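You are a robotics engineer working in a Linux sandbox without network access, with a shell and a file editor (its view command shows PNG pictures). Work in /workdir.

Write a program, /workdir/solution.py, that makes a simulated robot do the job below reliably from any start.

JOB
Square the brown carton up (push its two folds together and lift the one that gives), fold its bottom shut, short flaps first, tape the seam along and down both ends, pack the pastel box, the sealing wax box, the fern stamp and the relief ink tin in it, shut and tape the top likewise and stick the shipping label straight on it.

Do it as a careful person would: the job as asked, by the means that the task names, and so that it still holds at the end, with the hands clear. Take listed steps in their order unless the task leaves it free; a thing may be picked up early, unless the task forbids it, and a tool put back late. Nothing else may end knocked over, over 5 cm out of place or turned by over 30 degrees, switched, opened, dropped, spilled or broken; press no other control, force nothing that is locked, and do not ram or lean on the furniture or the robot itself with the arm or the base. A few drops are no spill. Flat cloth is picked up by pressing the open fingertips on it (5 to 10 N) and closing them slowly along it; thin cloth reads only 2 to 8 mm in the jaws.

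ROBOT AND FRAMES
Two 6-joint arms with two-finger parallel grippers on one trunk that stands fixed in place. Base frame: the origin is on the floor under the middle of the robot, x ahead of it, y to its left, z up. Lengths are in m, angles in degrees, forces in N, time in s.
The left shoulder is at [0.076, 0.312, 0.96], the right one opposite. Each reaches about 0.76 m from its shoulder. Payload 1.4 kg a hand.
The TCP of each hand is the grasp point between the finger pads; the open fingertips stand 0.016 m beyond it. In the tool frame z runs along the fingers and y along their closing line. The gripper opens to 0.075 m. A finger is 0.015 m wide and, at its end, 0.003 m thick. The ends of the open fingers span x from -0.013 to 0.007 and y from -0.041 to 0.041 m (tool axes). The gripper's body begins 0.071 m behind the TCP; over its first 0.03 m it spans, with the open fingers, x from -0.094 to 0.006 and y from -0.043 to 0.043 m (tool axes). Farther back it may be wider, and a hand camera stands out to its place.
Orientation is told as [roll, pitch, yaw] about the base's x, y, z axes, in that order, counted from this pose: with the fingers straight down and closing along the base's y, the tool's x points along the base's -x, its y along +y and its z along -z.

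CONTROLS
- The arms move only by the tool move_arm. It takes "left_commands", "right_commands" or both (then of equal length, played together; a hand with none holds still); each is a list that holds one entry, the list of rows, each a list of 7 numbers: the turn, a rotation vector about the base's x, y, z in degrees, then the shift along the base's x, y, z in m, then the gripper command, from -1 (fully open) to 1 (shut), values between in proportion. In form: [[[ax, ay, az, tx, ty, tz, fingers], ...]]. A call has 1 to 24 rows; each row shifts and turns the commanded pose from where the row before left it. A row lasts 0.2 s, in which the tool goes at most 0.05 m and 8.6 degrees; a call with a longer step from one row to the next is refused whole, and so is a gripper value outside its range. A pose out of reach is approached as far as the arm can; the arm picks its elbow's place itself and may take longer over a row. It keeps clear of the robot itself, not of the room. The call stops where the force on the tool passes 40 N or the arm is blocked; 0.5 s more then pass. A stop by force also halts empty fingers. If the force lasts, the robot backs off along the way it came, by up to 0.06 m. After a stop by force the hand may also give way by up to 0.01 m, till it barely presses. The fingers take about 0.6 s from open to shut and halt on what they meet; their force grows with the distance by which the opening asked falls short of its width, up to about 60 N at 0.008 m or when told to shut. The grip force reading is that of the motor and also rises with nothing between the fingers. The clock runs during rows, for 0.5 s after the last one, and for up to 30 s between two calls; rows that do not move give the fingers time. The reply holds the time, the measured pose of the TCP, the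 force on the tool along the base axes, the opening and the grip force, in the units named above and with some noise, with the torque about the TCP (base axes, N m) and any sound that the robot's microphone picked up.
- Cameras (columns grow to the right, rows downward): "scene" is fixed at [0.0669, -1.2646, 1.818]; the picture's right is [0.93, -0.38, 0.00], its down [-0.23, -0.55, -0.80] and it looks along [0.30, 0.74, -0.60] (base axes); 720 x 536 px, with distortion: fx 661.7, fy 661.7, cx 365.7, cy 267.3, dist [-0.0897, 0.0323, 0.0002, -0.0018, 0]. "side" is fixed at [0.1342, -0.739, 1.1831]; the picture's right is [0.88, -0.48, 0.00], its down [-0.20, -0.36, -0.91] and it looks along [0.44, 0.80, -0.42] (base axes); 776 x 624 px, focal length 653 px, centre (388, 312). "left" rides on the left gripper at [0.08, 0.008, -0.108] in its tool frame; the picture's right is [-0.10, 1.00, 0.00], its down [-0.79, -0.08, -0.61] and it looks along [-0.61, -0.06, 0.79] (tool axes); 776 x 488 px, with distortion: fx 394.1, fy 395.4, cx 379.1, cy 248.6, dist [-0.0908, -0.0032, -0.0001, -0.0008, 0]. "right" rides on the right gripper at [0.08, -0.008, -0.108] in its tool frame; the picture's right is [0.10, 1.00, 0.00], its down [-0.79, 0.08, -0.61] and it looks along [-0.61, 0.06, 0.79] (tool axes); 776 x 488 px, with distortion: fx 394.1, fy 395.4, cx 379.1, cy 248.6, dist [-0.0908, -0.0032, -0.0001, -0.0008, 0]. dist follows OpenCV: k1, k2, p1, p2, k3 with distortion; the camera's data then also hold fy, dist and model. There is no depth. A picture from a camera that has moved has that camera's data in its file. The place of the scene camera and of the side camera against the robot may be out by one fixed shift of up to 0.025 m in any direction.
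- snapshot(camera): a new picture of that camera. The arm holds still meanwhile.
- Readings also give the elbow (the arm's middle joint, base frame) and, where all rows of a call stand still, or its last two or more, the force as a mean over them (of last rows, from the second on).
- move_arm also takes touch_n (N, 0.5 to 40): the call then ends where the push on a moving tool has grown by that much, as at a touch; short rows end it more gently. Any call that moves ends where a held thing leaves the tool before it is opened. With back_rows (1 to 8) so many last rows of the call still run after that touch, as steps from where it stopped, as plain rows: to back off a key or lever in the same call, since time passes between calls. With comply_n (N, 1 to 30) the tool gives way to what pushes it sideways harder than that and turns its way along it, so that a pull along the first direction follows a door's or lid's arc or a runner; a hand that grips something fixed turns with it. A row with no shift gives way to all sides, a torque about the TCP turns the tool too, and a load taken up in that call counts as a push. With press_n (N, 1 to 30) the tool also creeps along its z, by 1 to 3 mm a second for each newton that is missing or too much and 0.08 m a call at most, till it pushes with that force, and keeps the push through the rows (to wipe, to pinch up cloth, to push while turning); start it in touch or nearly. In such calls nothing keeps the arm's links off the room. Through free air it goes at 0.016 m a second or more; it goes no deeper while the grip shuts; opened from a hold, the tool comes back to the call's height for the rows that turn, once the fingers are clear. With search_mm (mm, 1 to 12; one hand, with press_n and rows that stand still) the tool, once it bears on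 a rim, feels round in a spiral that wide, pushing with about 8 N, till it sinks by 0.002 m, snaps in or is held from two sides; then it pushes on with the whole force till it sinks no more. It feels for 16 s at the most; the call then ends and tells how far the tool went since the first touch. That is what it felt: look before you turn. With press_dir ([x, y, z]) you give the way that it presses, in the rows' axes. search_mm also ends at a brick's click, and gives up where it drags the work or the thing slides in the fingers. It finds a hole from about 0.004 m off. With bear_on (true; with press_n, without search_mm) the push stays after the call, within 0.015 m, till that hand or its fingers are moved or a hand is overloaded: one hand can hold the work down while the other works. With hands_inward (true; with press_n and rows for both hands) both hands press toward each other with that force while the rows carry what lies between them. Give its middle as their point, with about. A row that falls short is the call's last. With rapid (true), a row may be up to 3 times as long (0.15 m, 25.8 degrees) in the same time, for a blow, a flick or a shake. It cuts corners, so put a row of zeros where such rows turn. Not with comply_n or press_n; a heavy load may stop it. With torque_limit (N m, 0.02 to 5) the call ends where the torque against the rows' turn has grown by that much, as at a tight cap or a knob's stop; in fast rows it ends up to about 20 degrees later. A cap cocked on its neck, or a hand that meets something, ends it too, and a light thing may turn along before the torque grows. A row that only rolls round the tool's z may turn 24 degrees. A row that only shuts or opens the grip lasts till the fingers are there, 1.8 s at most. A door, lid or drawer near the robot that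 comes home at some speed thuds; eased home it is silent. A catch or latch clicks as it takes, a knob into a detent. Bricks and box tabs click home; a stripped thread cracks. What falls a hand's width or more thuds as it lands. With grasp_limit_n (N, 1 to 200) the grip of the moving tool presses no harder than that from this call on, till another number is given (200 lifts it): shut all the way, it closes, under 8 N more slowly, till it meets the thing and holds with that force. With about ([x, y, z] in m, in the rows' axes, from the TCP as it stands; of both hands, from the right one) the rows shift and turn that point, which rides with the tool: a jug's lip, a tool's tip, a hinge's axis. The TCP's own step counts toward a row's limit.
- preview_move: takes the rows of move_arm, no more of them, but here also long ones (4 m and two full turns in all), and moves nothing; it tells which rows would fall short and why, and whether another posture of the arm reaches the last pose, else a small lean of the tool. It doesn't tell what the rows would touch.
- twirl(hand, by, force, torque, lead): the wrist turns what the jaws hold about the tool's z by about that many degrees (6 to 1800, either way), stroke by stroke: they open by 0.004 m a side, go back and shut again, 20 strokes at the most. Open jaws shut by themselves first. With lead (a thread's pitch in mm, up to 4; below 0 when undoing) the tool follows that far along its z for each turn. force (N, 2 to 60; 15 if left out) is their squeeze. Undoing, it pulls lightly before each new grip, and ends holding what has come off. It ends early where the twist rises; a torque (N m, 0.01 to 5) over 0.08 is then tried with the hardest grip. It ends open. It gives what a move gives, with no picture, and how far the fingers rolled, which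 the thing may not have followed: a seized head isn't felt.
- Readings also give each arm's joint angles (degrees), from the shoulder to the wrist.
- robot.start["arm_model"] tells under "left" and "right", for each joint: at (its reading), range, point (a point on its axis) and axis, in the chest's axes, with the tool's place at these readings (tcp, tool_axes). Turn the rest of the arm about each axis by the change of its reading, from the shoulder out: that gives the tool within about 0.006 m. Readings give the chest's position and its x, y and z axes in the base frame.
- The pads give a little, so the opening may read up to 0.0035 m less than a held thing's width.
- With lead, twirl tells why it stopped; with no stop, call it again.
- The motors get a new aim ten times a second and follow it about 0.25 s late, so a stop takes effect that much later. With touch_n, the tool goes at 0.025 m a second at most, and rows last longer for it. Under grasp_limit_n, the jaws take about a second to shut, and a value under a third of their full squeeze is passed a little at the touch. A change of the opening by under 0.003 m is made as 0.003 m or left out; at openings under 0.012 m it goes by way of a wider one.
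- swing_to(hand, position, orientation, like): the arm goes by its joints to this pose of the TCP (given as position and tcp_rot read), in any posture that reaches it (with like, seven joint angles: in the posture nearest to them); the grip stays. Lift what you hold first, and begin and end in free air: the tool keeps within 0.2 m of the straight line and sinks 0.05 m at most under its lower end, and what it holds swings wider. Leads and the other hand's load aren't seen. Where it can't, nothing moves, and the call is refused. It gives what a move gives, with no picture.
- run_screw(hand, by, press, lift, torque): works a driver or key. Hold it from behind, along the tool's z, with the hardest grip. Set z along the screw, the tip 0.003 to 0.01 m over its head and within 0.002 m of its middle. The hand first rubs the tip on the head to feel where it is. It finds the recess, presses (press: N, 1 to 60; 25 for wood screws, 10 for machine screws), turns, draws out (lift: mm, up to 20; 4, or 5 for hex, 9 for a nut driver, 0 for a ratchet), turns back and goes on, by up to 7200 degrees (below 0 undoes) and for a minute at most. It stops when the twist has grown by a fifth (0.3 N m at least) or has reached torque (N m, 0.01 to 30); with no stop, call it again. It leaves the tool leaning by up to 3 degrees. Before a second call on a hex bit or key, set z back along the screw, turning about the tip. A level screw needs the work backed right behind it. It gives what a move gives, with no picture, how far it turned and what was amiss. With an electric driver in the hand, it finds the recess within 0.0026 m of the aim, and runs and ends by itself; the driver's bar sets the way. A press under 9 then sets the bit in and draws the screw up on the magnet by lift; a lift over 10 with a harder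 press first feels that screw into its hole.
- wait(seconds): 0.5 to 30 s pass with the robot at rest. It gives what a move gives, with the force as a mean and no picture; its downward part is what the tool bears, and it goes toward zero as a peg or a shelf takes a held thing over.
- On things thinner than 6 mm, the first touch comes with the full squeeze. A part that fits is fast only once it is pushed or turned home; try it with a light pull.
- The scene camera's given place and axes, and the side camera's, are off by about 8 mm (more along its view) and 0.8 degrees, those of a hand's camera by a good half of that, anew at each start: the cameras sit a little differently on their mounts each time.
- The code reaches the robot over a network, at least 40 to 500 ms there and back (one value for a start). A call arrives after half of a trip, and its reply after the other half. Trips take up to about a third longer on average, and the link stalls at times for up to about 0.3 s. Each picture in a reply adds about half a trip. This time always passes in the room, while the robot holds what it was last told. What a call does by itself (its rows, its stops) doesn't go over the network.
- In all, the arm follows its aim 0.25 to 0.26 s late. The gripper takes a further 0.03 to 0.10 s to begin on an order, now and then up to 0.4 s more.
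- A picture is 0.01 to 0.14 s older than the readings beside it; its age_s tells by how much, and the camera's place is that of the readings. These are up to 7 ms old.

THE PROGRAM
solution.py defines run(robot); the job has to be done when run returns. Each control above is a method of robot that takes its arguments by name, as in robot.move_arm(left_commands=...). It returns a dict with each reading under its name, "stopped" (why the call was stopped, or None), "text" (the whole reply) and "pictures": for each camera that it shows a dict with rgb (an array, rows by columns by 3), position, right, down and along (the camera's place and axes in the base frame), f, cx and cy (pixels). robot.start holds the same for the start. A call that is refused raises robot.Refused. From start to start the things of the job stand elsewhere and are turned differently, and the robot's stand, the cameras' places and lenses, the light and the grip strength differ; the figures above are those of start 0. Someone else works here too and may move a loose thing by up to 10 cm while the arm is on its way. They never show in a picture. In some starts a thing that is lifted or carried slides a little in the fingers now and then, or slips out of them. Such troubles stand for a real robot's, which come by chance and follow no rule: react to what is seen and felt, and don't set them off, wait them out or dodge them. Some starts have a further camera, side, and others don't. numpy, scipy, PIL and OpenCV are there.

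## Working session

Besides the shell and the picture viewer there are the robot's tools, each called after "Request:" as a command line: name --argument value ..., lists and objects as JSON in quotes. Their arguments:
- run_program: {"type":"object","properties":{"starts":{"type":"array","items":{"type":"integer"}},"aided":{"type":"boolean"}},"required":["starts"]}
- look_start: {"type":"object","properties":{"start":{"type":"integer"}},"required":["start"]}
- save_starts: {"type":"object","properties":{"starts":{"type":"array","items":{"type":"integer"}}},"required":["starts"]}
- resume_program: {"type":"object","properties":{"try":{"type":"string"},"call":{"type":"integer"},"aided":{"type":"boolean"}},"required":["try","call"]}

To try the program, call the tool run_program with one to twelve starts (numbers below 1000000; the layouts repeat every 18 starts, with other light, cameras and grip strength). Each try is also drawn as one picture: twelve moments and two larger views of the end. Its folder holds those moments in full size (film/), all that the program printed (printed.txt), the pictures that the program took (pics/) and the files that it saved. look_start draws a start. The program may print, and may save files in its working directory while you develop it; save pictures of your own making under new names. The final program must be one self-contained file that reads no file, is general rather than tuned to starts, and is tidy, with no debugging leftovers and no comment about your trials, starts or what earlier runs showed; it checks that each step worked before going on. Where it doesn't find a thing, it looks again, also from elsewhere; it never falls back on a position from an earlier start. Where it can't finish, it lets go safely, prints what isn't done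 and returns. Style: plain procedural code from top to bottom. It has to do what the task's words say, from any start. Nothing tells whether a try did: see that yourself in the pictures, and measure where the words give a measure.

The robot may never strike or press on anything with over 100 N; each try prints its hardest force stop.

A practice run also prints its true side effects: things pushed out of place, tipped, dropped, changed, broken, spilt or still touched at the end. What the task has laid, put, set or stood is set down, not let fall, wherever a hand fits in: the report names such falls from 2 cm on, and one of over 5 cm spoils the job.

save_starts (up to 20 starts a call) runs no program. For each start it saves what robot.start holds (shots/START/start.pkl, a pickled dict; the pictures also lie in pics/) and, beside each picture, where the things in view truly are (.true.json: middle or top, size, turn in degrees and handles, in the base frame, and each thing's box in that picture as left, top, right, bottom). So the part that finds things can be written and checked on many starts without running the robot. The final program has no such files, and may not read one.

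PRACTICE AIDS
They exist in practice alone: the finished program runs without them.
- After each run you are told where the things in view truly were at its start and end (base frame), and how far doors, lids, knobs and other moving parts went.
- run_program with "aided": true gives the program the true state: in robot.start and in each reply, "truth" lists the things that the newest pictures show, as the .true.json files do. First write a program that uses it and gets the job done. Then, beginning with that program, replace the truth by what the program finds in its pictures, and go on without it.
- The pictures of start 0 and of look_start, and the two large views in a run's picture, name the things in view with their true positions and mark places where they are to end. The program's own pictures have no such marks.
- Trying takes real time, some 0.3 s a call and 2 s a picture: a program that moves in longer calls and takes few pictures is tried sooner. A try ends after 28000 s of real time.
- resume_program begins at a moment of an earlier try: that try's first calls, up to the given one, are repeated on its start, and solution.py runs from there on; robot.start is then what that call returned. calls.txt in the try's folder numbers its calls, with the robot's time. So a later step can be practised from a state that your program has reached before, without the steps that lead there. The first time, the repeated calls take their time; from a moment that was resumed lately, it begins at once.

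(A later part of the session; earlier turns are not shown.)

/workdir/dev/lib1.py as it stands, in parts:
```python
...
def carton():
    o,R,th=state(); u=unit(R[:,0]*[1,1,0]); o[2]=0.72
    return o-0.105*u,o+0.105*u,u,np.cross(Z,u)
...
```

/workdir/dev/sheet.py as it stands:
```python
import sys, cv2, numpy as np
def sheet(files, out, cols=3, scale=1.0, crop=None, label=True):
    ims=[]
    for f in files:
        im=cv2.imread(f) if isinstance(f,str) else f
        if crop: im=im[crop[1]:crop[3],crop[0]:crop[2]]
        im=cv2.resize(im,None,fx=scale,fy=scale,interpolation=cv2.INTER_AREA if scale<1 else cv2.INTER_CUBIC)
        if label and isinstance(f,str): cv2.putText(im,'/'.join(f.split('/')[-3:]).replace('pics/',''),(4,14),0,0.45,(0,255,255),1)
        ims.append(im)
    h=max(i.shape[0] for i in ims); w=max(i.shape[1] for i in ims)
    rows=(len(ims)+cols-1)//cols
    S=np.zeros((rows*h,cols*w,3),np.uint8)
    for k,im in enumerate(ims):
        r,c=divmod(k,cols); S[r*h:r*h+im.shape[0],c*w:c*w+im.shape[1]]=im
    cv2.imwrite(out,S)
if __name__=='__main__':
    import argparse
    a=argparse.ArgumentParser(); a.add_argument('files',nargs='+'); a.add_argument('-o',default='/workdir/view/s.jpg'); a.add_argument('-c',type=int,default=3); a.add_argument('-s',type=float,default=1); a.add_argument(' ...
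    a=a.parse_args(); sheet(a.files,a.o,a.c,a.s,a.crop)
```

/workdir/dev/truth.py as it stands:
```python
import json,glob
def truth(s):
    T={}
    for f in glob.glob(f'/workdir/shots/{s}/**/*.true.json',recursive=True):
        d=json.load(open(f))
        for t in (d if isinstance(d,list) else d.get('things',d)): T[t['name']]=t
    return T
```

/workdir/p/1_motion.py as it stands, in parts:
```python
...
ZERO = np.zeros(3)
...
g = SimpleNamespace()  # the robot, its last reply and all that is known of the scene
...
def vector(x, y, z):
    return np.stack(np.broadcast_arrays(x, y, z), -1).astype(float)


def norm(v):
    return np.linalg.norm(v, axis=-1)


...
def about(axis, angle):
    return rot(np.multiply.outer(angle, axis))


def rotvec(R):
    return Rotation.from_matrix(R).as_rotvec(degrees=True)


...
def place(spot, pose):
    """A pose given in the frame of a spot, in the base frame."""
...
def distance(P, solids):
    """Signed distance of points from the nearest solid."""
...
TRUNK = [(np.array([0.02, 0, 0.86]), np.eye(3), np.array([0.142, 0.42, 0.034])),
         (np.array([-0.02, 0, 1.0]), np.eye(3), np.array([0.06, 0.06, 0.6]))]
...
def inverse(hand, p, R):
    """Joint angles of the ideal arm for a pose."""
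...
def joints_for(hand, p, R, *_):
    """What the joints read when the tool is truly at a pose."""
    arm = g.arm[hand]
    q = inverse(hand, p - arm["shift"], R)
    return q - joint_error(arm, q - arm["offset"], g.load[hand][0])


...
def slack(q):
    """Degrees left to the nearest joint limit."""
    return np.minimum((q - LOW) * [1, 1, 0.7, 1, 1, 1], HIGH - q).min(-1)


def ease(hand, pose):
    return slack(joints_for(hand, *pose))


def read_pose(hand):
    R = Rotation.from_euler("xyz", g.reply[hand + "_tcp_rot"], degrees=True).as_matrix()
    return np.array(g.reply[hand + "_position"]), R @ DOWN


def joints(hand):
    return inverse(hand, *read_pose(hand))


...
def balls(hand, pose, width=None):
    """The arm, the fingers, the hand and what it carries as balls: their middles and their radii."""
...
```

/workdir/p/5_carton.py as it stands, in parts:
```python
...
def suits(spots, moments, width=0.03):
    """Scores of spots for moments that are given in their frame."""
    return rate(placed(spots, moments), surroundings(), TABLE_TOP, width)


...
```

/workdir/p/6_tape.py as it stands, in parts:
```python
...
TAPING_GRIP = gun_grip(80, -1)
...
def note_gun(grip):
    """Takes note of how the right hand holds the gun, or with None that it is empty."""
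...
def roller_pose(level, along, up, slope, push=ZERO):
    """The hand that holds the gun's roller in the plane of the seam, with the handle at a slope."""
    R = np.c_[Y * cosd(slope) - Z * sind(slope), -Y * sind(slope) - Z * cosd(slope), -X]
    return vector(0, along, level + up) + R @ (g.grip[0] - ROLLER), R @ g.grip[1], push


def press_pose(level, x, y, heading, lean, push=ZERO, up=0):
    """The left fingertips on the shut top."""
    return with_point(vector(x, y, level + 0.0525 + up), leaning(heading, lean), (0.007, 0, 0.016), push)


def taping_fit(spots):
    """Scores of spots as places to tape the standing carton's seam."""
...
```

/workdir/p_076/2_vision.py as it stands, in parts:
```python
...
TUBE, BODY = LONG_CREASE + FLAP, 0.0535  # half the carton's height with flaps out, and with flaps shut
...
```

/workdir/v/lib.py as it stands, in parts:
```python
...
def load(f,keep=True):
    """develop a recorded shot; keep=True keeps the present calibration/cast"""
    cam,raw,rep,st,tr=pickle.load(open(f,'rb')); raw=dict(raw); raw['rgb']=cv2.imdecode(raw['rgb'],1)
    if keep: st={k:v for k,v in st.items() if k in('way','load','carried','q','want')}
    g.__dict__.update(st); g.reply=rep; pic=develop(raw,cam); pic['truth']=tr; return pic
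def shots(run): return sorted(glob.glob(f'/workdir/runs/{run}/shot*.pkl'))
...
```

```bash
cd /workdir; cat v/lib.py | head -50; cat v/lay.py | head -40; cat > v/q1.py <<'EOF'
exec(open('/workdir/v/lib.py').read())
import pickle
for run,mk in (('078_start40',11),('078_start39',11)):
    t,pos,step,st,seen_,first=pickle.load(open(f'/workdir/runs/{run}/mark{mk}.pkl','rb'))
    g.__dict__.update(st)
    print(run,g.carton['spot'],'fit',taping_fit(g.carton['spot']))
    for sh,dr in ((0,0),(0.005,2),(0.0,2),(-0.004,2)):
        note_gun((TAPING_GRIP[0]-sh*X, about(Y,-dr)@TAPING_GRIP[1]))
        for s in ((-0.144,0.005,56),(-0.138,-0.006,52),(-0.119,-0.007,52)):
            q=joints_for('right',*place(g.carton['spot'],roller_pose(TUBE,*s))); print(sh,dr,s,q.round(1),slack(q).round(1))
EOF
python3 v/q1.py
```

```text
import sys,pickle,glob,json,time,os
sys.path.insert(0,'/workdir/dev')
from truth import truth
from sheet import sheet
for f in sorted(glob.glob('/workdir/p/[1-8]*.py')): exec(compile(open(f).read(),f,'exec'))
np.set_printoptions(precision=3,suppress=True,linewidth=170)
def start(s):
    class R_: start=pickle.load(open(f'/workdir/shots/{s}/start.pkl','rb'))
    begin(R_); return R_.start
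def bgr(L): return np.clip(np.exp(L)-10,0,255).astype(np.uint8)[...,::-1].copy()
def dots(im,uv,col,r=1):
    for p in np.reshape(uv,(-1,2)): cv2.circle(im,tuple(int(round(x*8)) for x in np.clip(p,-999,3000)),int(8*r),col,-1,cv2.LINE_AA,3)
    return im
def load(f,keep=True):
    """develop a recorded shot; keep=True keeps the present calibration/cast"""
    cam,raw,rep,st,tr=pickle.load(open(f,'rb')); raw=dict(raw); raw['rgb']=cv2.imdecode(raw['rgb'],1)
    if keep: st={k:v for k,v in st.items() if k in('way','load','carried','q','want')}
    g.__dict__.update(st); g.reply=rep; pic=develop(raw,cam); pic['truth']=tr; return pic
def shots(run): return sorted(glob.glob(f'/workdir/runs/{run}/shot*.pkl'))
def overlay(pic,solids,col=(0,255,0),im=None):
    im=bgr(pic['log']) if im is None else im; return dots(im,pixel(pic,outline(solids,pic['pose'][0])[0]),col)
def tile(ims,name,cols=3,w=520):
    ims=[cv2.resize(i,(w,int(w*0.66)),interpolation=cv2.INTER_AREA) for i in ims]
    while len(ims)%cols: ims.append(ims[0]*0)
    cv2.imwrite(f'/workdir/view/{name}.jpg',np.vstack([np.hstack(ims[i:i+cols]) for i in range(0,len(ims),cols)]),[1,85])
def run_data(run):
    start(0); g.arm,g.scene_error,g.carton,g.cast,g.table=pickle.load(open(f'/workdir/runs/{run}/cal.pkl','rb')); pics=[load(f) for f in shots(run)]
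    tr={}
    for p in pics[::-1]: tr.update(p['truth'])
    return pics,tr
exec(open('/workdir/v/lib.py').read())
D=SimpleNamespace(); log=lambda *a:None
def layout(s):
    """world as in the truth; table, board and gun from the (uncalibrated) scene picture"""
    st=start(s); f=f'/tmp/lay{s}.pkl'; t=truth(s)
    if not os.path.exists(f):
        pics=[develop(st['pictures']['scene'],'scene')]; g.table=find_table(pics)
        if s==15: g.table=np.array([0.21,-0.57,0])
        fl=find_flat_carton(pics); g.carton={'spot':fl}
        c=t['brown carton']; sp=np.r_[(np.array(c['centre'])+0.07*about(Z,c['yaw'])[:,0])[:2],c['yaw']+90]; off=(sp-fl)*[1,1,0]
        pics[0]['hand']='x'; g.board=find_board(pics); gun=find_gun(pics,facing(0.24,-0.28)+10*Z,(0.26,0.22))
        if gun is None: print('no gun',s)
        if s in (13,17): gun=np.array([0.015,-0.27,-30])-off+(s==13)*np.array([-0.05,-0.06,0])
        pickle.dump((g.table+off,g.board+off,sp,None if gun is None else gun+off,off),open(f,'wb'))
    g.table,g.board,sp,g.gun,off=pickle.load(open(f,'rb')); g.home=g.gun
    g.carton={"spot":sp,"lying":True,"square":2,"foot":0,"flaps":np.zeros(4)}
    sp=lambda n:np.r_[t[n]['centre'][:2],t[n]['yaw']+90*(t[n]['size'][1]>t[n]['size'][0])]
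    g.goods={n:sp(n) for n in GOODS}; g.feeder=sp('shipping label'); g.feeder[2]=wrap(g.feeder[2],180); return off
078_start40 [ 0.441 -0.149 49.632] fit -0.44034237766158824
0 0 (-0.144, 0.005, 56) [-17.1  58.2  47.3  11.7  19.8   9.6] 2.3
0 0 (-0.138, -0.006, 52) [-17.4  61.6  46.2   9.3  18.8  13.5] 1.6
0 0 (-0.119, -0.007, 52) [-16.6  55.6  58.2   2.4  19.5  14.5] 10.0
0.005 2 (-0.144, 0.005, 56) [-17.1  63.1  34.4  25.7  19.5   4. ] -6.7
0.005 2 (-0.138, -0.006, 52) [-17.4  66.8  32.6  24.   18.4   7.6] -8.0
0.005 2 (-0.119, -0.007, 52) [-16.7  58.3  49.5  14.4  19.1   8.8] 3.9
0.0 2 (-0.144, 0.005, 56) [-17.   61.4  38.6  23.   19.6   4.1] -3.8
0.0 2 (-0.138, -0.006, 52) [-17.3  64.9  37.2  21.1  18.5   7.8] -4.8
0.0 2 (-0.119, -0.007, 52) [-16.5  57.4  52.2  12.4  19.2   9. ] 5.7
-0.004 2 (-0.144, 0.005, 56) [-16.9  60.3  41.5  21.1  19.7   4.3] -1.8
-0.004 2 (-0.138, -0.006, 52) [-17.2  63.7  40.2  19.   18.6   8. ] -2.6
-0.004 2 (-0.119, -0.007, 52) [-16.4  56.8  54.2  11.   19.3   9.2] 7.1
078_start39 [ 0.458 -0.123 49.256] fit 3.988254538757821
0 0 (-0.144, 0.005, 56) [-15.5  55.1  53.5   1.5  21.   14.7] 6.6
0 0 (-0.138, -0.006, 52) [-15.8  58.4  52.6  -1.1  20.1  18.7] 6.0
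0 0 (-0.119, -0.007, 52) [-15.   53.3  62.8  -7.   20.8  19.7] 13.1
0.005 2 (-0.144, 0.005, 56) [-15.5  58.2  44.1  13.2  20.7   9.6] 0.1
0.005 2 (-0.138, -0.006, 52) [-15.8  61.7  43.   11.   19.6  13.4] -0.7
0.005 2 (-0.119, -0.007, 52) [-15.   55.3  55.6   3.7  20.3  14.5] 8.1
0.0 2 (-0.144, 0.005, 56) [-15.4  57.2  47.   11.2  20.8   9.8] 2.1
0.0 2 (-0.138, -0.006, 52) [-15.7  60.6  46.    8.9  19.7  13.5] 1.4
0.0 2 (-0.119, -0.007, 52) [-14.9  54.7  57.8   2.   20.4  14.7] 9.6
-0.004 2 (-0.144, 0.005, 56) [-15.3  56.5  49.1   9.6  20.9   9.9] 3.6
-0.004 2 (-0.138, -0.006, 52) [-15.6  59.8  48.2   7.3  19.8  13.7] 2.9
-0.004 2 (-0.119, -0.007, 52) [-14.8  54.2  59.5   0.6  20.5  14.8] 10.8
```

```bash
cd /workdir; cat > v/q2.py <<'EOF'
exec(open('/workdir/v/lib.py').read())
import pickle
t,pos,step,st,seen_,first=pickle.load(open(f'/workdir/runs/078_start40/mark11.pkl','rb'))
g.__dict__.update(st); g.board=None; g.goods={}; g.gun=None; g.feeder=np.array([2,2,0.])
for a in g.arm.values(): a['offset']=a['offset']*0; a['shift']=ZERO
note_gun((TAPING_GRIP[0]-0.003*X, about(Y,-2)@TAPING_GRIP[1]))
for level in (TUBE,BODY):
  for psi in (36,42,48,54,60):
    print('level',level,'psi',psi)
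    xs=np.arange(0.38,0.53,0.02); 
    for y in np.arange(-0.18,-0.03,0.03):
        spots=vector(xs,y,psi)
        first, second = press_pose(level, 0, 0.04, -90, 48), press_pose(level, 0.053, 0.045, -146, 72)
        g.carried["right"][0, 3] = 0.075
        S=[suits(spots,[{"left": left, "right": roller_pose(level, *station)}],0.02) for left,*station in (
        (first, -0.138, -0.006, 52), (first, -0.03, 0.063, 70), (second, 0.087, 0.063, 98), (second, 0.116, 0.072, 132),
        (second, 0.129, 0.056, 143), (second, 0.119, 0.002, 143), (second, 0.15, 0.1, 115))]
        S=np.array(S); print(f'  y{y:.2f}',' '.join(f'{S[:,i].min():4.0f}/{S[:,i].argmin()}' for i in range(len(xs))))
print(xs)
EOF
python3 v/q2.py
```

```text
level 0.12190000000000001 psi 36
  y-0.18   -7/4   -2/4   -7/4  -12/4  -16/4  -23/2  -23/2  -23/2
  y-0.15   -8/4   -9/4  -13/4  -19/4  -24/4  -23/5  -27/4  -30/4
  y-0.12  -15/4  -18/4  -21/4  -26/4  -32/4  -31/5  -30/4  -35/4
  y-0.09  -24/4  -28/4  -31/4  -33/4  -38/4  -37/5  -37/5  -38/4
  y-0.06  -33/4  -37/4  -41/4  -43/4  -41/4  -38/5  -43/5  -43/5
level 0.12190000000000001 psi 42
  y-0.18  -15/4   -5/4    5/4    6/2    2/0   -8/0  -24/0  -24/0
  y-0.15  -15/4   -5/4    2/4    2/4   -3/4   -8/4  -12/0  -24/0
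  y-0.12  -15/4   -7/4   -3/4   -6/4   -9/4  -15/4  -19/4  -24/0
  y-0.09  -15/4   -9/4  -13/4  -15/4  -17/4  -22/4  -28/4  -25/4
  y-0.06  -20/4  -20/4  -22/4  -25/4  -28/4  -30/4  -35/4  -34/5
level 0.12190000000000001 psi 48
  y-0.18  -17/4  -11/4   -2/4   -7/0  -24/0  -24/0  -24/0  -24/0
  y-0.15  -22/4  -12/4   -2/4    2/0   -9/0  -24/0  -24/0  -24/0
  y-0.12  -22/4  -12/4   -2/4    5/4   -1/0  -17/0  -24/0  -24/0
  y-0.09  -22/4  -12/4   -4/4    2/4   -0/4   -7/0  -24/0  -24/0
  y-0.06  -22/4  -12/4   -6/4   -7/4  -10/4  -11/4  -24/0  -24/0
level 0.12190000000000001 psi 54
  y-0.18  -11/4   -8/0  -23/0  -24/0  -24/0  -24/0  -24/0  -24/0
  y-0.15  -14/4  -13/4   -7/0  -24/0  -24/0  -24/0  -24/0  -24/0
  y-0.12  -27/4  -17/4   -7/4  -11/0  -24/0  -24/0  -24/0  -24/0
  y-0.09  -27/4  -17/4   -7/4   -3/0  -24/0  -24/0  -24/0  -24/0
  y-0.06  -27/4  -17/4   -8/4   -0/4  -13/0  -24/0  -24/0  -24/0
level 0.12190000000000001 psi 60
  y-0.18  -23/0  -23/0  -23/0  -23/0  -23/0  -23/0  -23/0  -23/0
  y-0.15  -18/4  -23/0  -23/0  -23/0  -24/0  -24/0  -24/0  -24/0
  y-0.12  -18/4  -11/4  -24/0  -24/0  -24/0  -24/0  -24/0  -24/0
  y-0.09  -26/4  -20/4  -14/0  -24/0  -24/0  -24/0  -24/0  -24/0
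  y-0.06  -30/4  -20/4  -10/4  -24/0  -24/0  -24/0  -24/0  -24/0
level 0.0535 psi 36
  y-0.18  -22/5  -12/5   -2/5   -4/4  -12/4  -19/4  -23/2  -24/4
  y-0.15  -22/5  -12/5   -6/4  -10/4  -17/4  -26/4  -25/4  -29/4
  y-0.12  -22/5  -12/5  -12/4  -17/4  -22/4  -32/4  -31/5  -33/4
  y-0.09  -22/5  -19/4  -20/4  -25/4  -31/4  -37/4  -38/5  -38/5
  y-0.06  -26/4  -28/4  -30/4  -32/4  -40/4  -45/4  -43/5  -46/5
level 0.0535 psi 42
  y-0.18  -27/5  -17/5   -7/5   -1/5    6/3   -1/0  -17/0  -24/0
  y-0.15  -27/5  -17/5   -7/5   -1/5    4/3    0/4   -7/4  -24/0
  y-0.12  -27/5  -17/5   -7/5   -1/5   -2/4   -6/4  -12/4  -20/4
  y-0.09  -27/5  -17/5   -7/5   -7/4   -9/4  -14/4  -17/4  -27/4
  y-0.06  -27/5  -17/5  -16/4  -16/4  -16/4  -22/4  -27/4  -34/4
level 0.0535 psi 48
  y-0.18  -28/5  -21/5  -11/5   -5/5  -12/0  -24/0  -24/0  -24/0
  y-0.15  -28/5  -21/5  -11/5   -5/5   -2/0  -19/0  -24/0  -24/0
  y-0.12  -28/5  -21/5  -11/5   -5/5    0/5   -7/0  -24/0  -24/0
  y-0.09  -28/5  -21/5  -11/5   -5/5    0/5   -1/0  -19/0  -24/0
  y-0.06  -28/5  -21/5  -11/5   -5/5   -3/4   -3/4  -10/0  -24/0
level 0.0535 psi 54
  y-0.18  -28/5  -23/5  -13/5  -24/0  -24/0  -24/0  -24/0  -24/0
  y-0.15  -28/5  -23/5  -13/5  -12/0  -24/0  -24/0  -24/0  -24/0
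  y-0.12  -28/5  -23/5  -13/5   -6/5  -24/0  -24/0  -24/0  -24/0
  y-0.09  -28/5  -23/5  -13/5   -6/5  -10/0  -24/0  -24/0  -24/0
  y-0.06  -28/5  -23/5  -13/5   -6/5   -5/0  -24/0  -24/0  -24/0
level 0.0535 psi 60
  y-0.18  -28/5  -24/5  -23/0  -23/0  -23/0  -23/0  -23/0  -24/0
  y-0.15  -28/5  -24/5  -24/0  -24/0  -24/0  -24/0  -24/0  -24/0
  y-0.12  -28/5  -24/5  -14/5  -24/0  -24/0  -24/0  -24/0  -24/0
  y-0.09  -28/5  -24/5  -14/5  -24/0  -24/0  -24/0  -24/0  -24/0
  y-0.06  -30/4  -24/5  -14/5  -17/0  -24/0  -24/0  -24/0  -24/0
[0.38 0.4  0.42 0.44 0.46 0.48 0.5  0.52]
```

```bash
cd /workdir; cat > v/q3.py <<'EOF'
exec(open('/workdir/v/q2.py').read().split('for level')[0])
g.carried["right"][0, 3] = 0.075
for level,spot in ((TUBE,(0.40,-0.12,48)),(TUBE,(0.42,-0.12,48)),(TUBE,(0.46,-0.12,42)),(TUBE,(0.44,-0.09,42)),(BODY,(0.42,-0.12,48)),(BODY,(0.44,-0.12,48)),(BODY,(0.46,-0.12,48)),(BODY,(0.46,-0.09,42))):
    second=place(np.array(spot),press_pose(level, 0.053, 0.045, -146, 72))
    for s in ((0.116, 0.072, 132),(0.129, 0.056, 143), (0.119, 0.002, 143)):
        pose=place(np.array(spot),roller_pose(level,*s)); q=joints_for('right',*pose); P,r=balls('right',pose,0.02); L=balls('left',second,0.02)
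        tr=(distance(P, TRUNK) - r - np.clip(0.06 - 1.5 * r, -0.005, 0.013))[5:]
        d=norm(P[:,None]-L[0])-r[:,None]-L[1]; sf=norm(P[:5,None]-P[19:])-r[:5,None]-r[19:]-0.015
        print(level,spot,s,q.round(0),'ease',slack(q).round(0),'trunk',(1000*tr.min()).round(),5+tr.argmin(),'arms',(1000*d.min()).round(),np.unravel_index(d.argmin(),d.shape),'self',(1000*sf.min()).round(),np.unravel_index(sf.argmin(),sf.shape), 'L',ease('left',second).round())
EOF
python3 v/q3.py | sed 's/np.int64//g'; W=150 dev/lg 078_start39 12 13 | head -40
```

```text
0.12190000000000001 (0.4, -0.12, 48) (0.116, 0.072, 132) [ 82. -17. 133. -15. 131. -35.] ease 42.0 trunk 17.0 25 arms 28.0 ((29), (7)) self 158.0 ((0), (8)) L 25.0
0.12190000000000001 (0.4, -0.12, 48) (0.129, 0.056, 143) [ 91.  -5. 136. -31. 142. -44.] ease 36.0 trunk -22.0 25 arms 33.0 ((29), (4)) self 158.0 ((1), (9)) L 25.0
0.12190000000000001 (0.4, -0.12, 48) (0.119, 0.002, 143) [ 89.   2. 145. -47. 140. -45.] ease 30.0 trunk -15.0 25 arms 42.0 ((31), (15)) self 151.0 ((0), (9)) L 25.0
0.12190000000000001 (0.42, -0.12, 48) (0.116, 0.072, 132) [ 77. -16. 133. -16. 127. -36.] ease 42.0 trunk 37.0 25 arms 24.0 ((29), (7)) self 168.0 ((0), (8)) L 24.0
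0.12190000000000001 (0.42, -0.12, 48) (0.129, 0.056, 143) [ 87.  -5. 136. -32. 138. -46.] ease 39.0 trunk -2.0 25 arms 28.0 ((29), (4)) self 167.0 ((1), (9)) L 24.0
0.12190000000000001 (0.42, -0.12, 48) (0.119, 0.002, 143) [ 85.   3. 145. -48. 136. -46.] ease 30.0 trunk 5.0 25 arms 42.0 ((31), (15)) self 160.0 ((0), (9)) L 24.0
0.12190000000000001 (0.46, -0.12, 42) (0.116, 0.072, 132) [ 70.  -6. 125. -19. 125. -36.] ease 50.0 trunk 63.0 10 arms -6.0 ((29), (6)) self 205.0 ((3), (6)) L 18.0
0.12190000000000001 (0.46, -0.12, 42) (0.129, 0.056, 143) [ 78.   5. 127. -33. 135. -46.] ease 43.0 trunk 31.0 9 arms -17.0 ((29), (5)) self 203.0 ((1), (9)) L 18.0
0.12190000000000001 (0.46, -0.12, 42) (0.119, 0.002, 143) [ 76.  11. 135. -47. 134. -47.] ease 40.0 trunk 36.0 9 arms 14.0 ((29), (4)) self 190.0 ((3), (6)) L 18.0
0.12190000000000001 (0.44, -0.09, 42) (0.116, 0.072, 132) [ 75.  -1. 120. -18. 130. -35.] ease 48.0 trunk 44.0 9 arms -9.0 ((29), (6)) self 214.0 ((3), (6)) L 17.0
0.12190000000000001 (0.44, -0.09, 42) (0.129, 0.056, 143) [ 82.  10. 121. -31. 139. -45.] ease 39.0 trunk 15.0 9 arms -28.0 ((29), (4)) self 210.0 ((2), (9)) L 17.0
0.12190000000000001 (0.44, -0.09, 42) (0.119, 0.002, 143) [ 81.  16. 129. -44. 138. -46.] ease 40.0 trunk 20.0 8 arms 5.0 ((29), (3)) self 202.0 ((3), (6)) L 17.0
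0.0535 (0.42, -0.12, 48) (0.116, 0.072, 132) [ 77.  -9. 145. -35. 127. -36.] ease 30.0 trunk 37.0 25 arms 32.0 ((31), (18)) self 156.0 ((0), (9)) L 24.0
0.0535 (0.42, -0.12, 48) (0.129, 0.056, 143) [ 87.   7. 145. -51. 138. -46.] ease 30.0 trunk -2.0 25 arms 34.0 ((29), (3)) self 163.0 ((0), (9)) L 24.0
0.0535 (0.42, -0.12, 48) (0.119, 0.002, 143) [ 85.  19. 149. -69. 136. -46.] ease 19.0 trunk -19.0 27 arms 42.0 ((31), (15)) self 150.0 ((2), (6)) L 24.0
0.0535 (0.44, -0.12, 48) (0.116, 0.072, 132) [ 73.  -8. 144. -36. 123. -37.] ease 31.0 trunk 51.0 27 arms 29.0 ((29), (7)) self 163.0 ((1), (6)) L 23.0
0.0535 (0.44, -0.12, 48) (0.129, 0.056, 143) [ 83.   7. 144. -52. 134. -47.] ease 31.0 trunk 10.0 27 arms 33.0 ((29), (3)) self 165.0 ((2), (6)) L 23.0
0.0535 (0.44, -0.12, 48) (0.119, 0.002, 143) [ 81.  20. 149. -70. 132. -47.] ease 18.0 trunk -9.0 20 arms 42.0 ((31), (15)) self 151.0 ((2), (6)) L 23.0
0.0535 (0.46, -0.12, 48) (0.116, 0.072, 132) [ 69.  -6. 143. -37. 119. -38.] ease 32.0 trunk 65.0 10 arms 24.0 ((29), (7)) self 167.0 ((2), (6)) L 22.0
0.0535 (0.46, -0.12, 48) (0.129, 0.056, 143) [ 79.   8. 144. -53. 130. -48.] ease 31.0 trunk 25.0 27 arms 30.0 ((29), (4)) self 167.0 ((2), (6)) L 22.0
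0.0535 (0.46, -0.12, 48) (0.119, 0.002, 143) [ 77.  21. 148. -70. 128. -48.] ease 18.0 trunk 2.0 20 arms 42.0 ((31), (15)) self 154.0 ((2), (6)) L 22.0
0.0535 (0.46, -0.09, 42) (0.116, 0.072, 132) [ 71.   7. 129. -36. 127. -36.] ease 46.0 trunk 55.0 9 arms -6.0 ((29), (5)) self 201.0 ((3), (6)) L 17.0
0.0535 (0.46, -0.09, 42) (0.129, 0.056, 143) [ 79.  20. 127. -47. 136. -46.] ease 41.0 trunk 27.0 8 arms -17.0 ((29), (4)) self 204.0 ((3), (6)) L 17.0
0.0535 (0.46, -0.09, 42) (0.119, 0.002, 143) [ 77.  29. 131. -61. 135. -46.] ease 27.0 trunk 15.0 20 arms 23.0 ((29), (3)) self 194.0 ((3), (6)) L 17.0
== 12 turn_to  t=805.8 real=1413
t826.6 R 285,-339,990 e-1,1,0/0 F0,0,0 m20 
t829.5 L 438,-110,957 e-1,2,2/0 F0,-1,-1 m28 w39.5  | c450,-135,841 psi54 th87 bb58 fb53
   LOCATED 444,-129,53 sq93 fl53,59,90,87 moved4 err -6,5,-0.3 th87
t834.1 L 433,-152,939 e5,-1,13/2 F0,-1,-2 m27 w39.5  | c440,-166,841 psi55 th87 bb73 fb53
t836.0 L 433,-153,934 e5,-2,8/2 F0,-1,-1 m27  | c436,-171,841 psi55 th87 bb60 fb53
FAIL Traceback (most recent call last):
<run_path>.Trouble: the hand does not hold what it should
RETRY shut_and_tape the hand does not hold what it should
t837.3 L 435,-154,938 e3,-1,4/1 F0,0,0 m27  | c436,-171,841 psi55 th87 bb55 fb53
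t838.7 L 435,-154,939 e3,-1,6/1 F0,-1,-1 m27 w11.9  | c440,-166,841 psi55 th87 bb59 fb53
t841.0 L 414,-172,984 e-1,0,-3/0 F0,0,0 m23 w11.9  | c440,-166,841 psi55 th87 bb53 fb53
t842.2 R 285,-338,991 e0,1,1/0 F0,0,-1 m19 
t843.5 R 284,-338,991 e0,1,1/0 F0,0,-1 m19 
t845.7 R 285,-358,1046 e0,0,-1/1 F0,0,0 m7 
t853.3 L 174,497,991 e-1,-2,1/0 F0,0,0 m18 
t854.7 R 286,-341,991 e0,-2,1/0 F0,0,-2 m20 
t858.8 L 366,67,1067 e3,-1,-1/0 F0,0,0 m19 
   LOCATED 437,-164,55 sq87 fl53,54,91,87 moved51 err -3,2,0.0 th87
   spot tape the carton [ 0.46 -0.12 48.  ] 4.083503940082828
== 13 turn_to  t=858.8 real=1493
t872.1 R 286,-341,991 e0,-1,1/0 F0,0,-1 m20 
t874.5 L 428,-146,955 e-1,0,1/0 F0,-1,0 m26 w39.9  | c440,-175,841 psi55 th87 bb56 fb53
   LOCATED 438,-173,55 sq87 fl53,57,91,87 moved9 err -2,2,-0.2 th87
t879.1 L 426,-196,934 e4,-1,8/2 F0,0,-1 m21 w39.9  | c404,-236,841 psi58 th87 bb60 fb53
t880.9 L 426,-196,931 e4,0,6/1 F0,-1,-1 m21  | c403,-237,841 psi58 th87 bb53 fb53
FAIL Traceback (most recent call last):
<run_path>.Trouble: the hand does not hold what it should
RETRY shut_and_tape the hand does not hold what it should
t882.2 L 429,-196,935 e3,0,4/1 F0,0,0 m21 
t883.6 L 429,-196,936 e3,0,4/1 F0,-1,0 m21 w11.9 
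t885.8 L 408,-215,980 e0,0,-5/0 F0,0,0 m17 w11.9 
t887.0 R 286,-340,990 e0,0,0/0 F0,0,0 m20 
t888.3 R 286,-340,990 e0,0,0/0 F0,0,0 m20 
t890.5 R 286,-359,1045 e0,0,-2/0 F0,0,2 m7 
t898.5 L 175,499,989 e0,-1,-1/0 F0,0,2 m18 
t900.1 R 287,-340,990 e1,0,0/0 F0,0,0 m20 
t904.1 L 340,18,1135 e-1,0,-4/1 F0,0,0 m14 
   LOCATED 401,-234,58 sq87 fl52,54,91,87 moved130 err -3,3,-0.2 th87
   spot tape the carton [ 0.46 -0.12 48.  ] 4.083503940082828
```

```bash
cd /workdir; grep -l "blocked" runs/0[67]*/log.txt | tr '\n' ' '; echo; cat > v/q4.py <<'EOF'
exec(open('/workdir/v/lib.py').read())
for run in sys.argv[1:]:
  for f in shots(run):
    cam,raw,rep,st,tr=pickle.load(open(f,'rb')); g.__dict__.update(st); g.reply=rep
    if g.grip and norm(g.want['left'][2])>5:
        p,R=read_pose('left'); c,C=g.command['left']; print(run,rep['t'],'lag',((c-p)*1000).round(),norm(c-p).round(3),norm(rotvec(C@R.T)).round(1),'q',(inverse('left',c,C)-joints('left')).round(1),rep['left_wrist_force'],g.trim['left'].round(1).tolist())
EOF
python3 v/q4.py $(ls runs | grep -E '^07[4-8]'); ls runs/078_start39 | grep -v -E 'shot|mark'; grep -n -E "75[0-2]\.|74[0-9]\." runs/078_start39/calls.txt | cut -c1-200 | head
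```

```text
runs/063_start0/log.txt runs/066_start18/log.txt runs/073_start5/log.txt runs/074_start14/log.txt runs/074_start16/log.txt runs/074_start5/log.txt runs/074_start7/log.txt runs/074_start9/log.txt runs/078_start39/log.txt 
074_start14 593.2 lag [-46.  51. -88.] 0.112 20.3 q [-0.1  5.5  3.3 11.6 -0.1 -0.5] [-2.0, -0.1, 13.7] [-0.0, 0.0, -0.3, 0.1, -0.0, -0.0]
074_start14 593.2 lag [-46.  51. -88.] 0.112 20.3 q [-0.1  5.5  3.3 11.6 -0.1 -0.5] [-2.0, -0.1, 13.7] [-0.0, 0.0, -0.3, 0.1, -0.0, -0.0]
074_start14 593.2 lag [-46.  51. -88.] 0.112 20.3 q [-0.1  5.5  3.3 11.6 -0.1 -0.5] [-2.0, -0.1, 13.7] [-0.0, 0.0, -0.3, 0.1, -0.0, -0.0]
074_start14 623.5 lag [-48.  50. -88.] 0.112 20.4 q [ 0.1  5.5  3.2 11.7 -0.  -0.4] [-0.9, 1.3, 13.4] [-0.0, 0.0, -0.3, 0.1, -0.0, -0.0]
074_start14 754.2 lag [-47.  51. -89.] 0.113 20.2 q [-0.   5.7  3.5 11.   0.1 -0.3] [-1.6, 0.8, 14.4] [-0.0, 0.2, -0.1, -0.2, 0.2, -0.0]
074_start14 754.2 lag [-47.  51. -89.] 0.113 20.2 q [-0.   5.7  3.5 11.   0.1 -0.3] [-1.6, 0.8, 14.4] [-0.0, 0.2, -0.1, -0.2, 0.2, -0.0]
074_start14 754.2 lag [-47.  51. -89.] 0.113 20.2 q [-0.   5.7  3.5 11.   0.1 -0.3] [-1.6, 0.8, 14.4] [-0.0, 0.2, -0.1, -0.2, 0.2, -0.0]
074_start14 784.2 lag [-47.  51. -89.] 0.113 20.4 q [-0.   5.6  3.5 11.3  0.2 -0.3] [-0.6, 1.2, 14.4] [-0.0, 0.2, -0.1, -0.2, 0.2, -0.0]
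074_start14 860.3 lag [-47.  52. -88.] 0.112 20.3 q [-0.   5.5  3.6 11.2  0.1 -0.3] [-0.2, 0.8, 13.3] [0.0, 0.0, 0.0, 0.0, 0.0, 0.0]
074_start14 860.3 lag [-47.  52. -88.] 0.112 20.3 q [-0.   5.5  3.6 11.2  0.1 -0.3] [-0.2, 0.8, 13.3] [0.0, 0.0, 0.0, 0.0, 0.0, 0.0]
074_start14 860.3 lag [-47.  52. -88.] 0.112 20.3 q [-0.   5.5  3.6 11.2  0.1 -0.3] [-0.2, 0.8, 13.3] [0.0, 0.0, 0.0, 0.0, 0.0, 0.0]
074_start14 885.6 lag [-48.  52. -88.] 0.113 20.3 q [-0.   5.4  3.7 11.2 -0.  -0.4] [-0.2, -0.1, 12.9] [0.0, 0.0, 0.0, 0.0, 0.0, 0.0]
074_start16 615.1 lag [-48.  50. -84.] 0.109 19.3 q [-0.   5.1  4.  10.2  0.   0.2] [-0.4, 0.8, 13.2] [0.0, 0.0, 0.0, 0.0, 0.0, 0.0]
074_start16 615.1 lag [-48.  50. -84.] 0.109 19.3 q [-0.   5.1  4.  10.2  0.   0.2] [-0.4, 0.8, 13.2] [0.0, 0.0, 0.0, 0.0, 0.0, 0.0]
074_start16 615.1 lag [-48.  50. -84.] 0.109 19.3 q [-0.   5.1  4.  10.2  0.   0.2] [-0.4, 0.8, 13.2] [0.0, 0.0, 0.0, 0.0, 0.0, 0.0]
074_start16 639.9 lag [-49.  50. -84.] 0.109 19.5 q [ 0.   5.   4.  10.5 -0.   0.2] [-0.9, 0.0, 12.6] [0.0, 0.0, 0.0, 0.0, 0.0, 0.0]
074_start16 711.9 lag [-49.  50. -80.] 0.106 19.3 q [-0.2  4.9  3.6 10.8  0.1 -0. ] [-1.9, 1.8, 13.7] [-0.0, 0.0, -0.2, 0.0, -0.1, -0.1]
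074_start16 711.9 lag [-49.  50. -80.] 0.106 19.3 q [-0.2  4.9  3.6 10.8  0.1 -0. ] [-1.9, 1.8, 13.7] [-0.0, 0.0, -0.2, 0.0, -0.1, -0.1]
074_start16 711.9 lag [-49.  50. -80.] 0.106 19.3 q [-0.2  4.9  3.6 10.8  0.1 -0. ] [-1.9, 1.8, 13.7] [-0.0, 0.0, -0.2, 0.0, -0.1, -0.1]
074_start16 738.9 lag [-49.  50. -81.] 0.107 19.5 q [-0.2  4.9  3.6 11.1  0.1 -0.1] [-0.1, 0.5, 13.6] [-0.0, 0.0, -0.2, 0.0, -0.1, -0.1]
074_start16 814.3 lag [-49.  52. -82.] 0.109 20.0 q [-0.3  5.   3.4 11.6  0.3 -0. ] [0.4, 0.2, 13.9] [0.0, 0.0, 0.0, 0.0, 0.0, 0.0]
074_start16 814.3 lag [-49.  52. -82.] 0.109 20.0 q [-0.3  5.   3.4 11.6  0.3 -0. ] [0.4, 0.2, 13.9] [0.0, 0.0, 0.0, 0.0, 0.0, 0.0]
074_start16 814.3 lag [-49.  52. -82.] 0.109 20.0 q [-0.3  5.   3.4 11.6  0.3 -0. ] [0.4, 0.2, 13.9] [0.0, 0.0, 0.0, 0.0, 0.0, 0.0]
074_start16 840.3 lag [-50.  52. -82.] 0.109 20.2 q [-0.2  4.9  3.3 12.   0.4 -0. ] [0.2, -0.9, 14.2] [0.0, 0.0, 0.0, 0.0, 0.0, 0.0]
074_start16 914.1 lag [-49.  52. -82.] 0.109 20.1 q [-0.2  4.9  3.4 11.7 -0.3  0.3] [-2.1, 3.1, 12.1] [0.0, 0.0, 0.0, 0.0, 0.0, 0.0]
074_start16 914.1 lag [-49.  52. -82.] 0.109 20.1 q [-0.2  4.9  3.4 11.7 -0.3  0.3] [-2.1, 3.1, 12.1] [0.0, 0.0, 0.0, 0.0, 0.0, 0.0]
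074_start16 914.1 lag [-49.  52. -82.] 0.109 20.1 q [-0.2  4.9  3.4 11.7 -0.3  0.3] [-2.1, 3.1, 12.1] [0.0, 0.0, 0.0, 0.0, 0.0, 0.0]
074_start16 936.8 lag [-50.  52. -82.] 0.109 20.1 q [-0.1  4.9  3.6 11.6 -0.4  0.2] [-0.2, 0.4, 13.6] [0.0, 0.0, 0.0, 0.0, 0.0, 0.0]
074_start2 705.5 lag [-49.  53. -88.] 0.114 20.2 q [-0.2  4.9  4.1 11.2  0.6 -0.3] [0.4, -0.7, 14.4] [-0.0, -0.3, 0.1, 0.0, -0.0, -0.0]
074_start2 705.5 lag [-49.  53. -88.] 0.114 20.2 q [-0.2  4.9  4.1 11.2  0.6 -0.3] [0.4, -0.7, 14.4] [-0.0, -0.3, 0.1, 0.0, -0.0, -0.0]
074_start2 705.5 lag [-49.  53. -88.] 0.114 20.2 q [-0.2  4.9  4.1 11.2  0.6 -0.3] [0.4, -0.7, 14.4] [-0.0, -0.3, 0.1, 0.0, -0.0, -0.0]
074_start36 532.6 lag [-50.  49. -90.] 0.114 20.0 q [ 0.1  5.5  3.8 10.7  0.2  0.1] [-0.1, -1.1, 13.2] [0.0, 0.0, 0.0, -0.0, 0.0, 0.0]
074_start36 532.6 lag [-50.  49. -90.] 0.114 20.0 q [ 0.1  5.5  3.8 10.7  0.2  0.1] [-0.1, -1.1, 13.2] [0.0, 0.0, 0.0, -0.0, 0.0, 0.0]
074_start36 532.6 lag [-50.  49. -90.] 0.114 20.0 q [ 0.1  5.5  3.8 10.7  0.2  0.1] [-0.1, -1.1, 13.2] [0.0, 0.0, 0.0, -0.0, 0.0, 0.0]
074_start36 621.0 lag [-49.  49. -89.] 0.112 19.6 q [ 0.   5.5  3.9 10.3  0.9 -0.2] [-0.7, 1.2, 13.2] [0.0, 0.0, 0.0, -0.0, 0.0, 0.0]
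074_start36 621.0 lag [-49.  49. -89.] 0.112 19.6 q [ 0.   5.5  3.9 10.3  0.9 -0.2] [-0.7, 1.2, 13.2] [0.0, 0.0, 0.0, -0.0, 0.0, 0.0]
074_start36 621.0 lag [-49.  49. -89.] 0.112 19.6 q [ 0.   5.5  3.9 10.3  0.9 -0.2] [-0.7, 1.2, 13.2] [0.0, 0.0, 0.0, -0.0, 0.0, 0.0]
074_start36 705.8 lag [-51.  51. -89.] 0.114 20.4 q [ 0.1  5.2  3.7 11.5  0.9 -0.1] [-2.1, 1.2, 12.9] [0.0, 0.0, 0.0, -0.0, 0.0, 0.0]
074_start36 705.8 lag [-51.  51. -89.] 0.114 20.4 q [ 0.1  5.2  3.7 11.5  0.9 -0.1] [-2.1, 1.2, 12.9] [0.0, 0.0, 0.0, -0.0, 0.0, 0.0]
074_start36 705.8 lag [-51.  51. -89.] 0.114 20.4 q [ 0.1  5.2  3.7 11.5  0.9 -0.1] [-2.1, 1.2, 12.9] [0.0, 0.0, 0.0, -0.0, 0.0, 0.0]
074_start36 799.0 lag [-50.  50. -88.] 0.112 20.1 q [ 0.   5.4  3.6 11.1  0.6 -0.3] [-1.3, 2.8, 13.5] [0.0, -0.0, -0.0, -0.0, 0.0, 0.0]
074_start36 799.0 lag [-50.  50. -88.] 0.112 20.1 q [ 0.   5.4  3.6 11.1  0.6 -0.3] [-1.3, 2.8, 13.5] [0.0, -0.0, -0.0, -0.0, 0.0, 0.0]
074_start36 799.0 lag [-50.  50. -88.] 0.112 20.1 q [ 0.   5.4  3.6 11.1  0.6 -0.3] [-1.3, 2.8, 13.5] [0.0, -0.0, -0.0, -0.0, 0.0, 0.0]
074_start5 631.0 lag [-49.  51. -83.] 0.109 19.3 q [ 0.   5.   4.  10.3 -0.2  0.2] [-0.5, 0.9, 11.9] [0.0, -0.0, -0.0, 0.0, 0.0, 0.0]
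074_start5 631.0 lag [-49.  51. -83.] 0.109 19.3 q [ 0.   5.   4.  10.3 -0.2  0.2] [-0.5, 0.9, 11.9] [0.0, -0.0, -0.0, 0.0, 0.0, 0.0]
074_start5 631.0 lag [-49.  51. -83.] 0.109 19.3 q [ 0.   5.   4.  10.3 -0.2  0.2] [-0.5, 0.9, 11.9] [0.0, -0.0, -0.0, 0.0, 0.0, 0.0]
074_start5 648.9 lag [-49.  51. -83.] 0.109 19.5 q [-0.   5.   3.8 10.7 -0.3 -0.1] [-0.1, 0.9, 13.6] [0.0, -0.0, -0.0, 0.0, 0.0, 0.0]
074_start5 722.5 lag [-48.  51. -82.] 0.108 19.5 q [-0.1  5.1  3.5 10.9 -0.7  0.1] [-0.1, 0.2, 13.3] [-0.0, -0.0, 0.0, -0.1, 0.1, -0.1]
074_start5 722.5 lag [-48.  51. -82.] 0.108 19.5 q [-0.1  5.1  3.5 10.9 -0.7  0.1] [-0.1, 0.2, 13.3] [-0.0, -0.0, 0.0, -0.1, 0.1, -0.1]
074_start5 722.5 lag [-48.  51. -82.] 0.108 19.5 q [-0.1  5.1  3.5 10.9 -0.7  0.1] [-0.1, 0.2, 13.3] [-0.0, -0.0, 0.0, -0.1, 0.1, -0.1]
074_start5 740.3 lag [-49.  51. -82.] 0.108 19.6 q [-0.1  5.1  3.5 11.  -0.7  0.1] [-1.0, 1.1, 13.0] [-0.0, -0.0, 0.0, -0.1, 0.1, -0.1]
074_start5 845.9 lag [-44.  53. -81.] 0.106 19.2 q [-0.   5.1  3.7 10.3 -1.3  0. ] [-0.1, 1.0, 13.9] [0.0, 0.0, 0.0, 0.0, 0.0, 0.0]
074_start5 845.9 lag [-44.  53. -81.] 0.106 19.2 q [-0.   5.1  3.7 10.3 -1.3  0. ] [-0.1, 1.0, 13.9] [0.0, 0.0, 0.0, 0.0, 0.0, 0.0]
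074_start5 845.9 lag [-44.  53. -81.] 0.106 19.2 q [-0.   5.1  3.7 10.3 -1.3  0. ] [-0.1, 1.0, 13.9] [0.0, 0.0, 0.0, 0.0, 0.0, 0.0]
074_start5 861.7 lag [-45.  53. -82.] 0.107 19.5 q [ 0.   5.1  3.6 10.8 -1.2  0. ] [-1.0, -0.3, 13.7] [0.0, 0.0, 0.0, 0.0, 0.0, 0.0]
074_start9 590.1 lag [-48.  50. -82.] 0.108 19.1 q [-0.1  4.8  4.  10.3 -0.2 -0.1] [-0.6, -0.2, 14.8] [-0.0, -0.2, 0.0, 0.0, 0.0, 0.0]
074_start9 590.1 lag [-48.  50. -82.] 0.108 19.1 q [-0.1  4.8  4.  10.3 -0.2 -0.1] [-0.6, -0.2, 14.8] [-0.0, -0.2, 0.0, 0.0, 0.0, 0.0]
074_start9 590.1 lag [-48.  50. -82.] 0.108 19.1 q [-0.1  4.8  4.  10.3 -0.2 -0.1] [-0.6, -0.2, 14.8] [-0.0, -0.2, 0.0, 0.0, 0.0, 0.0]
074_start9 617.9 lag [-48.  51. -82.] 0.108 19.3 q [-0.1  4.7  4.  10.6 -0.3 -0.1] [-0.6, 0.6, 13.6] [-0.0, -0.2, 0.0, 0.0, 0.0, 0.0]
074_start9 694.6 lag [-48.  50. -82.] 0.108 19.5 q [-0.1  4.9  3.5 11.1 -0.6  0.1] [2.3, -1.7, 13.3] [-0.1, 0.1, -0.3, 0.1, 0.0, -0.1]
074_start9 694.6 lag [-48.  50. -82.] 0.108 19.5 q [-0.1  4.9  3.5 11.1 -0.6  0.1] [2.3, -1.7, 13.3] [-0.1, 0.1, -0.3, 0.1, 0.0, -0.1]
074_start9 694.6 lag [-48.  50. -82.] 0.108 19.5 q [-0.1  4.9  3.5 11.1 -0.6  0.1] [2.3, -1.7, 13.3] [-0.1, 0.1, -0.3, 0.1, 0.0, -0.1]
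074_start9 717.8 lag [-49.  49. -82.] 0.108 19.7 q [ 0.   5.   3.3 11.4 -0.5  0.1] [0.0, -1.0, 13.6] [-0.1, 0.1, -0.3, 0.1, 0.0, -0.1]
074_start9 797.6 lag [-47.  50. -83.] 0.108 19.1 q [-0.2  5.1  3.7 10.3 -0.5  0.1] [-1.6, 1.2, 12.1] [0.0, 0.0, 0.0, 0.0, 0.0, 0.0]
074_start9 797.6 lag [-47.  50. -83.] 0.108 19.1 q [-0.2  5.1  3.7 10.3 -0.5  0.1] [-1.6, 1.2, 12.1] [0.0, 0.0, 0.0, 0.0, 0.0, 0.0]
074_start9 797.6 lag [-47.  50. -83.] 0.108 19.1 q [-0.2  5.1  3.7 10.3 -0.5  0.1] [-1.6, 1.2, 12.1] [0.0, 0.0, 0.0, 0.0, 0.0, 0.0]
074_start9 820.8 lag [-47.  51. -83.] 0.108 19.3 q [-0.2  5.1  3.7 10.5 -0.6 -0. ] [-0.1, 1.1, 13.9] [0.0, 0.0, 0.0, 0.0, 0.0, 0.0]
074_start9 896.6 lag [-47.  51. -82.] 0.108 19.8 q [-0.2  5.1  3.2 11.5 -0.5 -0.2] [-1.7, 0.9, 12.9] [0.2, -0.1, 0.1, -0.1, 0.1, 0.1]
074_start9 896.6 lag [-47.  51. -82.] 0.108 19.8 q [-0.2  5.1  3.2 11.5 -0.5 -0.2] [-1.7, 0.9, 12.9] [0.2, -0.1, 0.1, -0.1, 0.1, 0.1]
074_start9 896.6 lag [-47.  51. -82.] 0.108 19.8 q [-0.2  5.1  3.2 11.5 -0.5 -0.2] [-1.7, 0.9, 12.9] [0.2, -0.1, 0.1, -0.1, 0.1, 0.1]
074_start9 919.7 lag [-48.  51. -82.] 0.108 19.9 q [-0.1  5.   3.1 11.7 -0.6 -0.2] [-0.2, 0.2, 12.6] [0.2, -0.1, 0.1, -0.1, 0.1, 0.1]
075_start36 533.1 lag [-41.  39. -77.] 0.096 16.8 q [0.2 4.5 3.  9.3 0.3 0.3] [-2.3, 0.5, 10.6] [0.0, 0.0, 0.0, -0.0, 0.0, 0.0]
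075_start36 686.5 lag [-38.  42. -78.] 0.096 16.9 q [-0.   4.5  2.9  9.5 -0.  -0.1] [-0.1, -0.8, 10.8] [0.0, 0.0, 0.0, -0.0, 0.0, 0.0]
075_start36 863.8 lag [-37.  41. -77.] 0.095 16.8 q [-0.1  4.7  2.7  9.4  0.1 -0.4] [-1.0, 0.3, 10.9] [-0.0, 0.2, -0.4, 0.0, -0.1, -0.1]
075_start36 1467.0 lag [-45.  45. -74.] 0.097 16.6 q [ 0.1  4.5  2.7  9.4  0.5 -0.2] [-0.4, 0.8, 10.8] [0.0, -0.0, -0.0, 0.0, -0.0, 0.0]
077_start36 724.2 lag [-38.  42. -76.] 0.095 16.8 q [ 0.   4.5  3.   9.3 -0.2 -0.1] [-1.4, 0.8, 11.9] [[0.0, 0.0, -0.0, 0.0, -0.0, 0.0], [0.0, 0.0, -0.0, -0.0, -0.0, -0.0]]
078_start39 747.8 lag [-39.  41. -75.] 0.095 17.0 q [-0.   4.9  2.2  9.9 -0.7  0.3] [0.9, -0.2, 11.0] [[-0.0, 0.0, -0.0, -0.1, -0.0, 0.0], [-0.0, 0.0, -0.0, 0.1, 0.0, -0.0]]
calls.txt
film
film.png
log.txt
pics
printed.txt
solution.py
310:310 742.5 s move_arm
311:311 746.5 s move_arm
312:312 747.8 s move_arm
313:313 748.1 s snapshot
314:314 749.7 s move_arm
315:315 751.9 s move_arm
```

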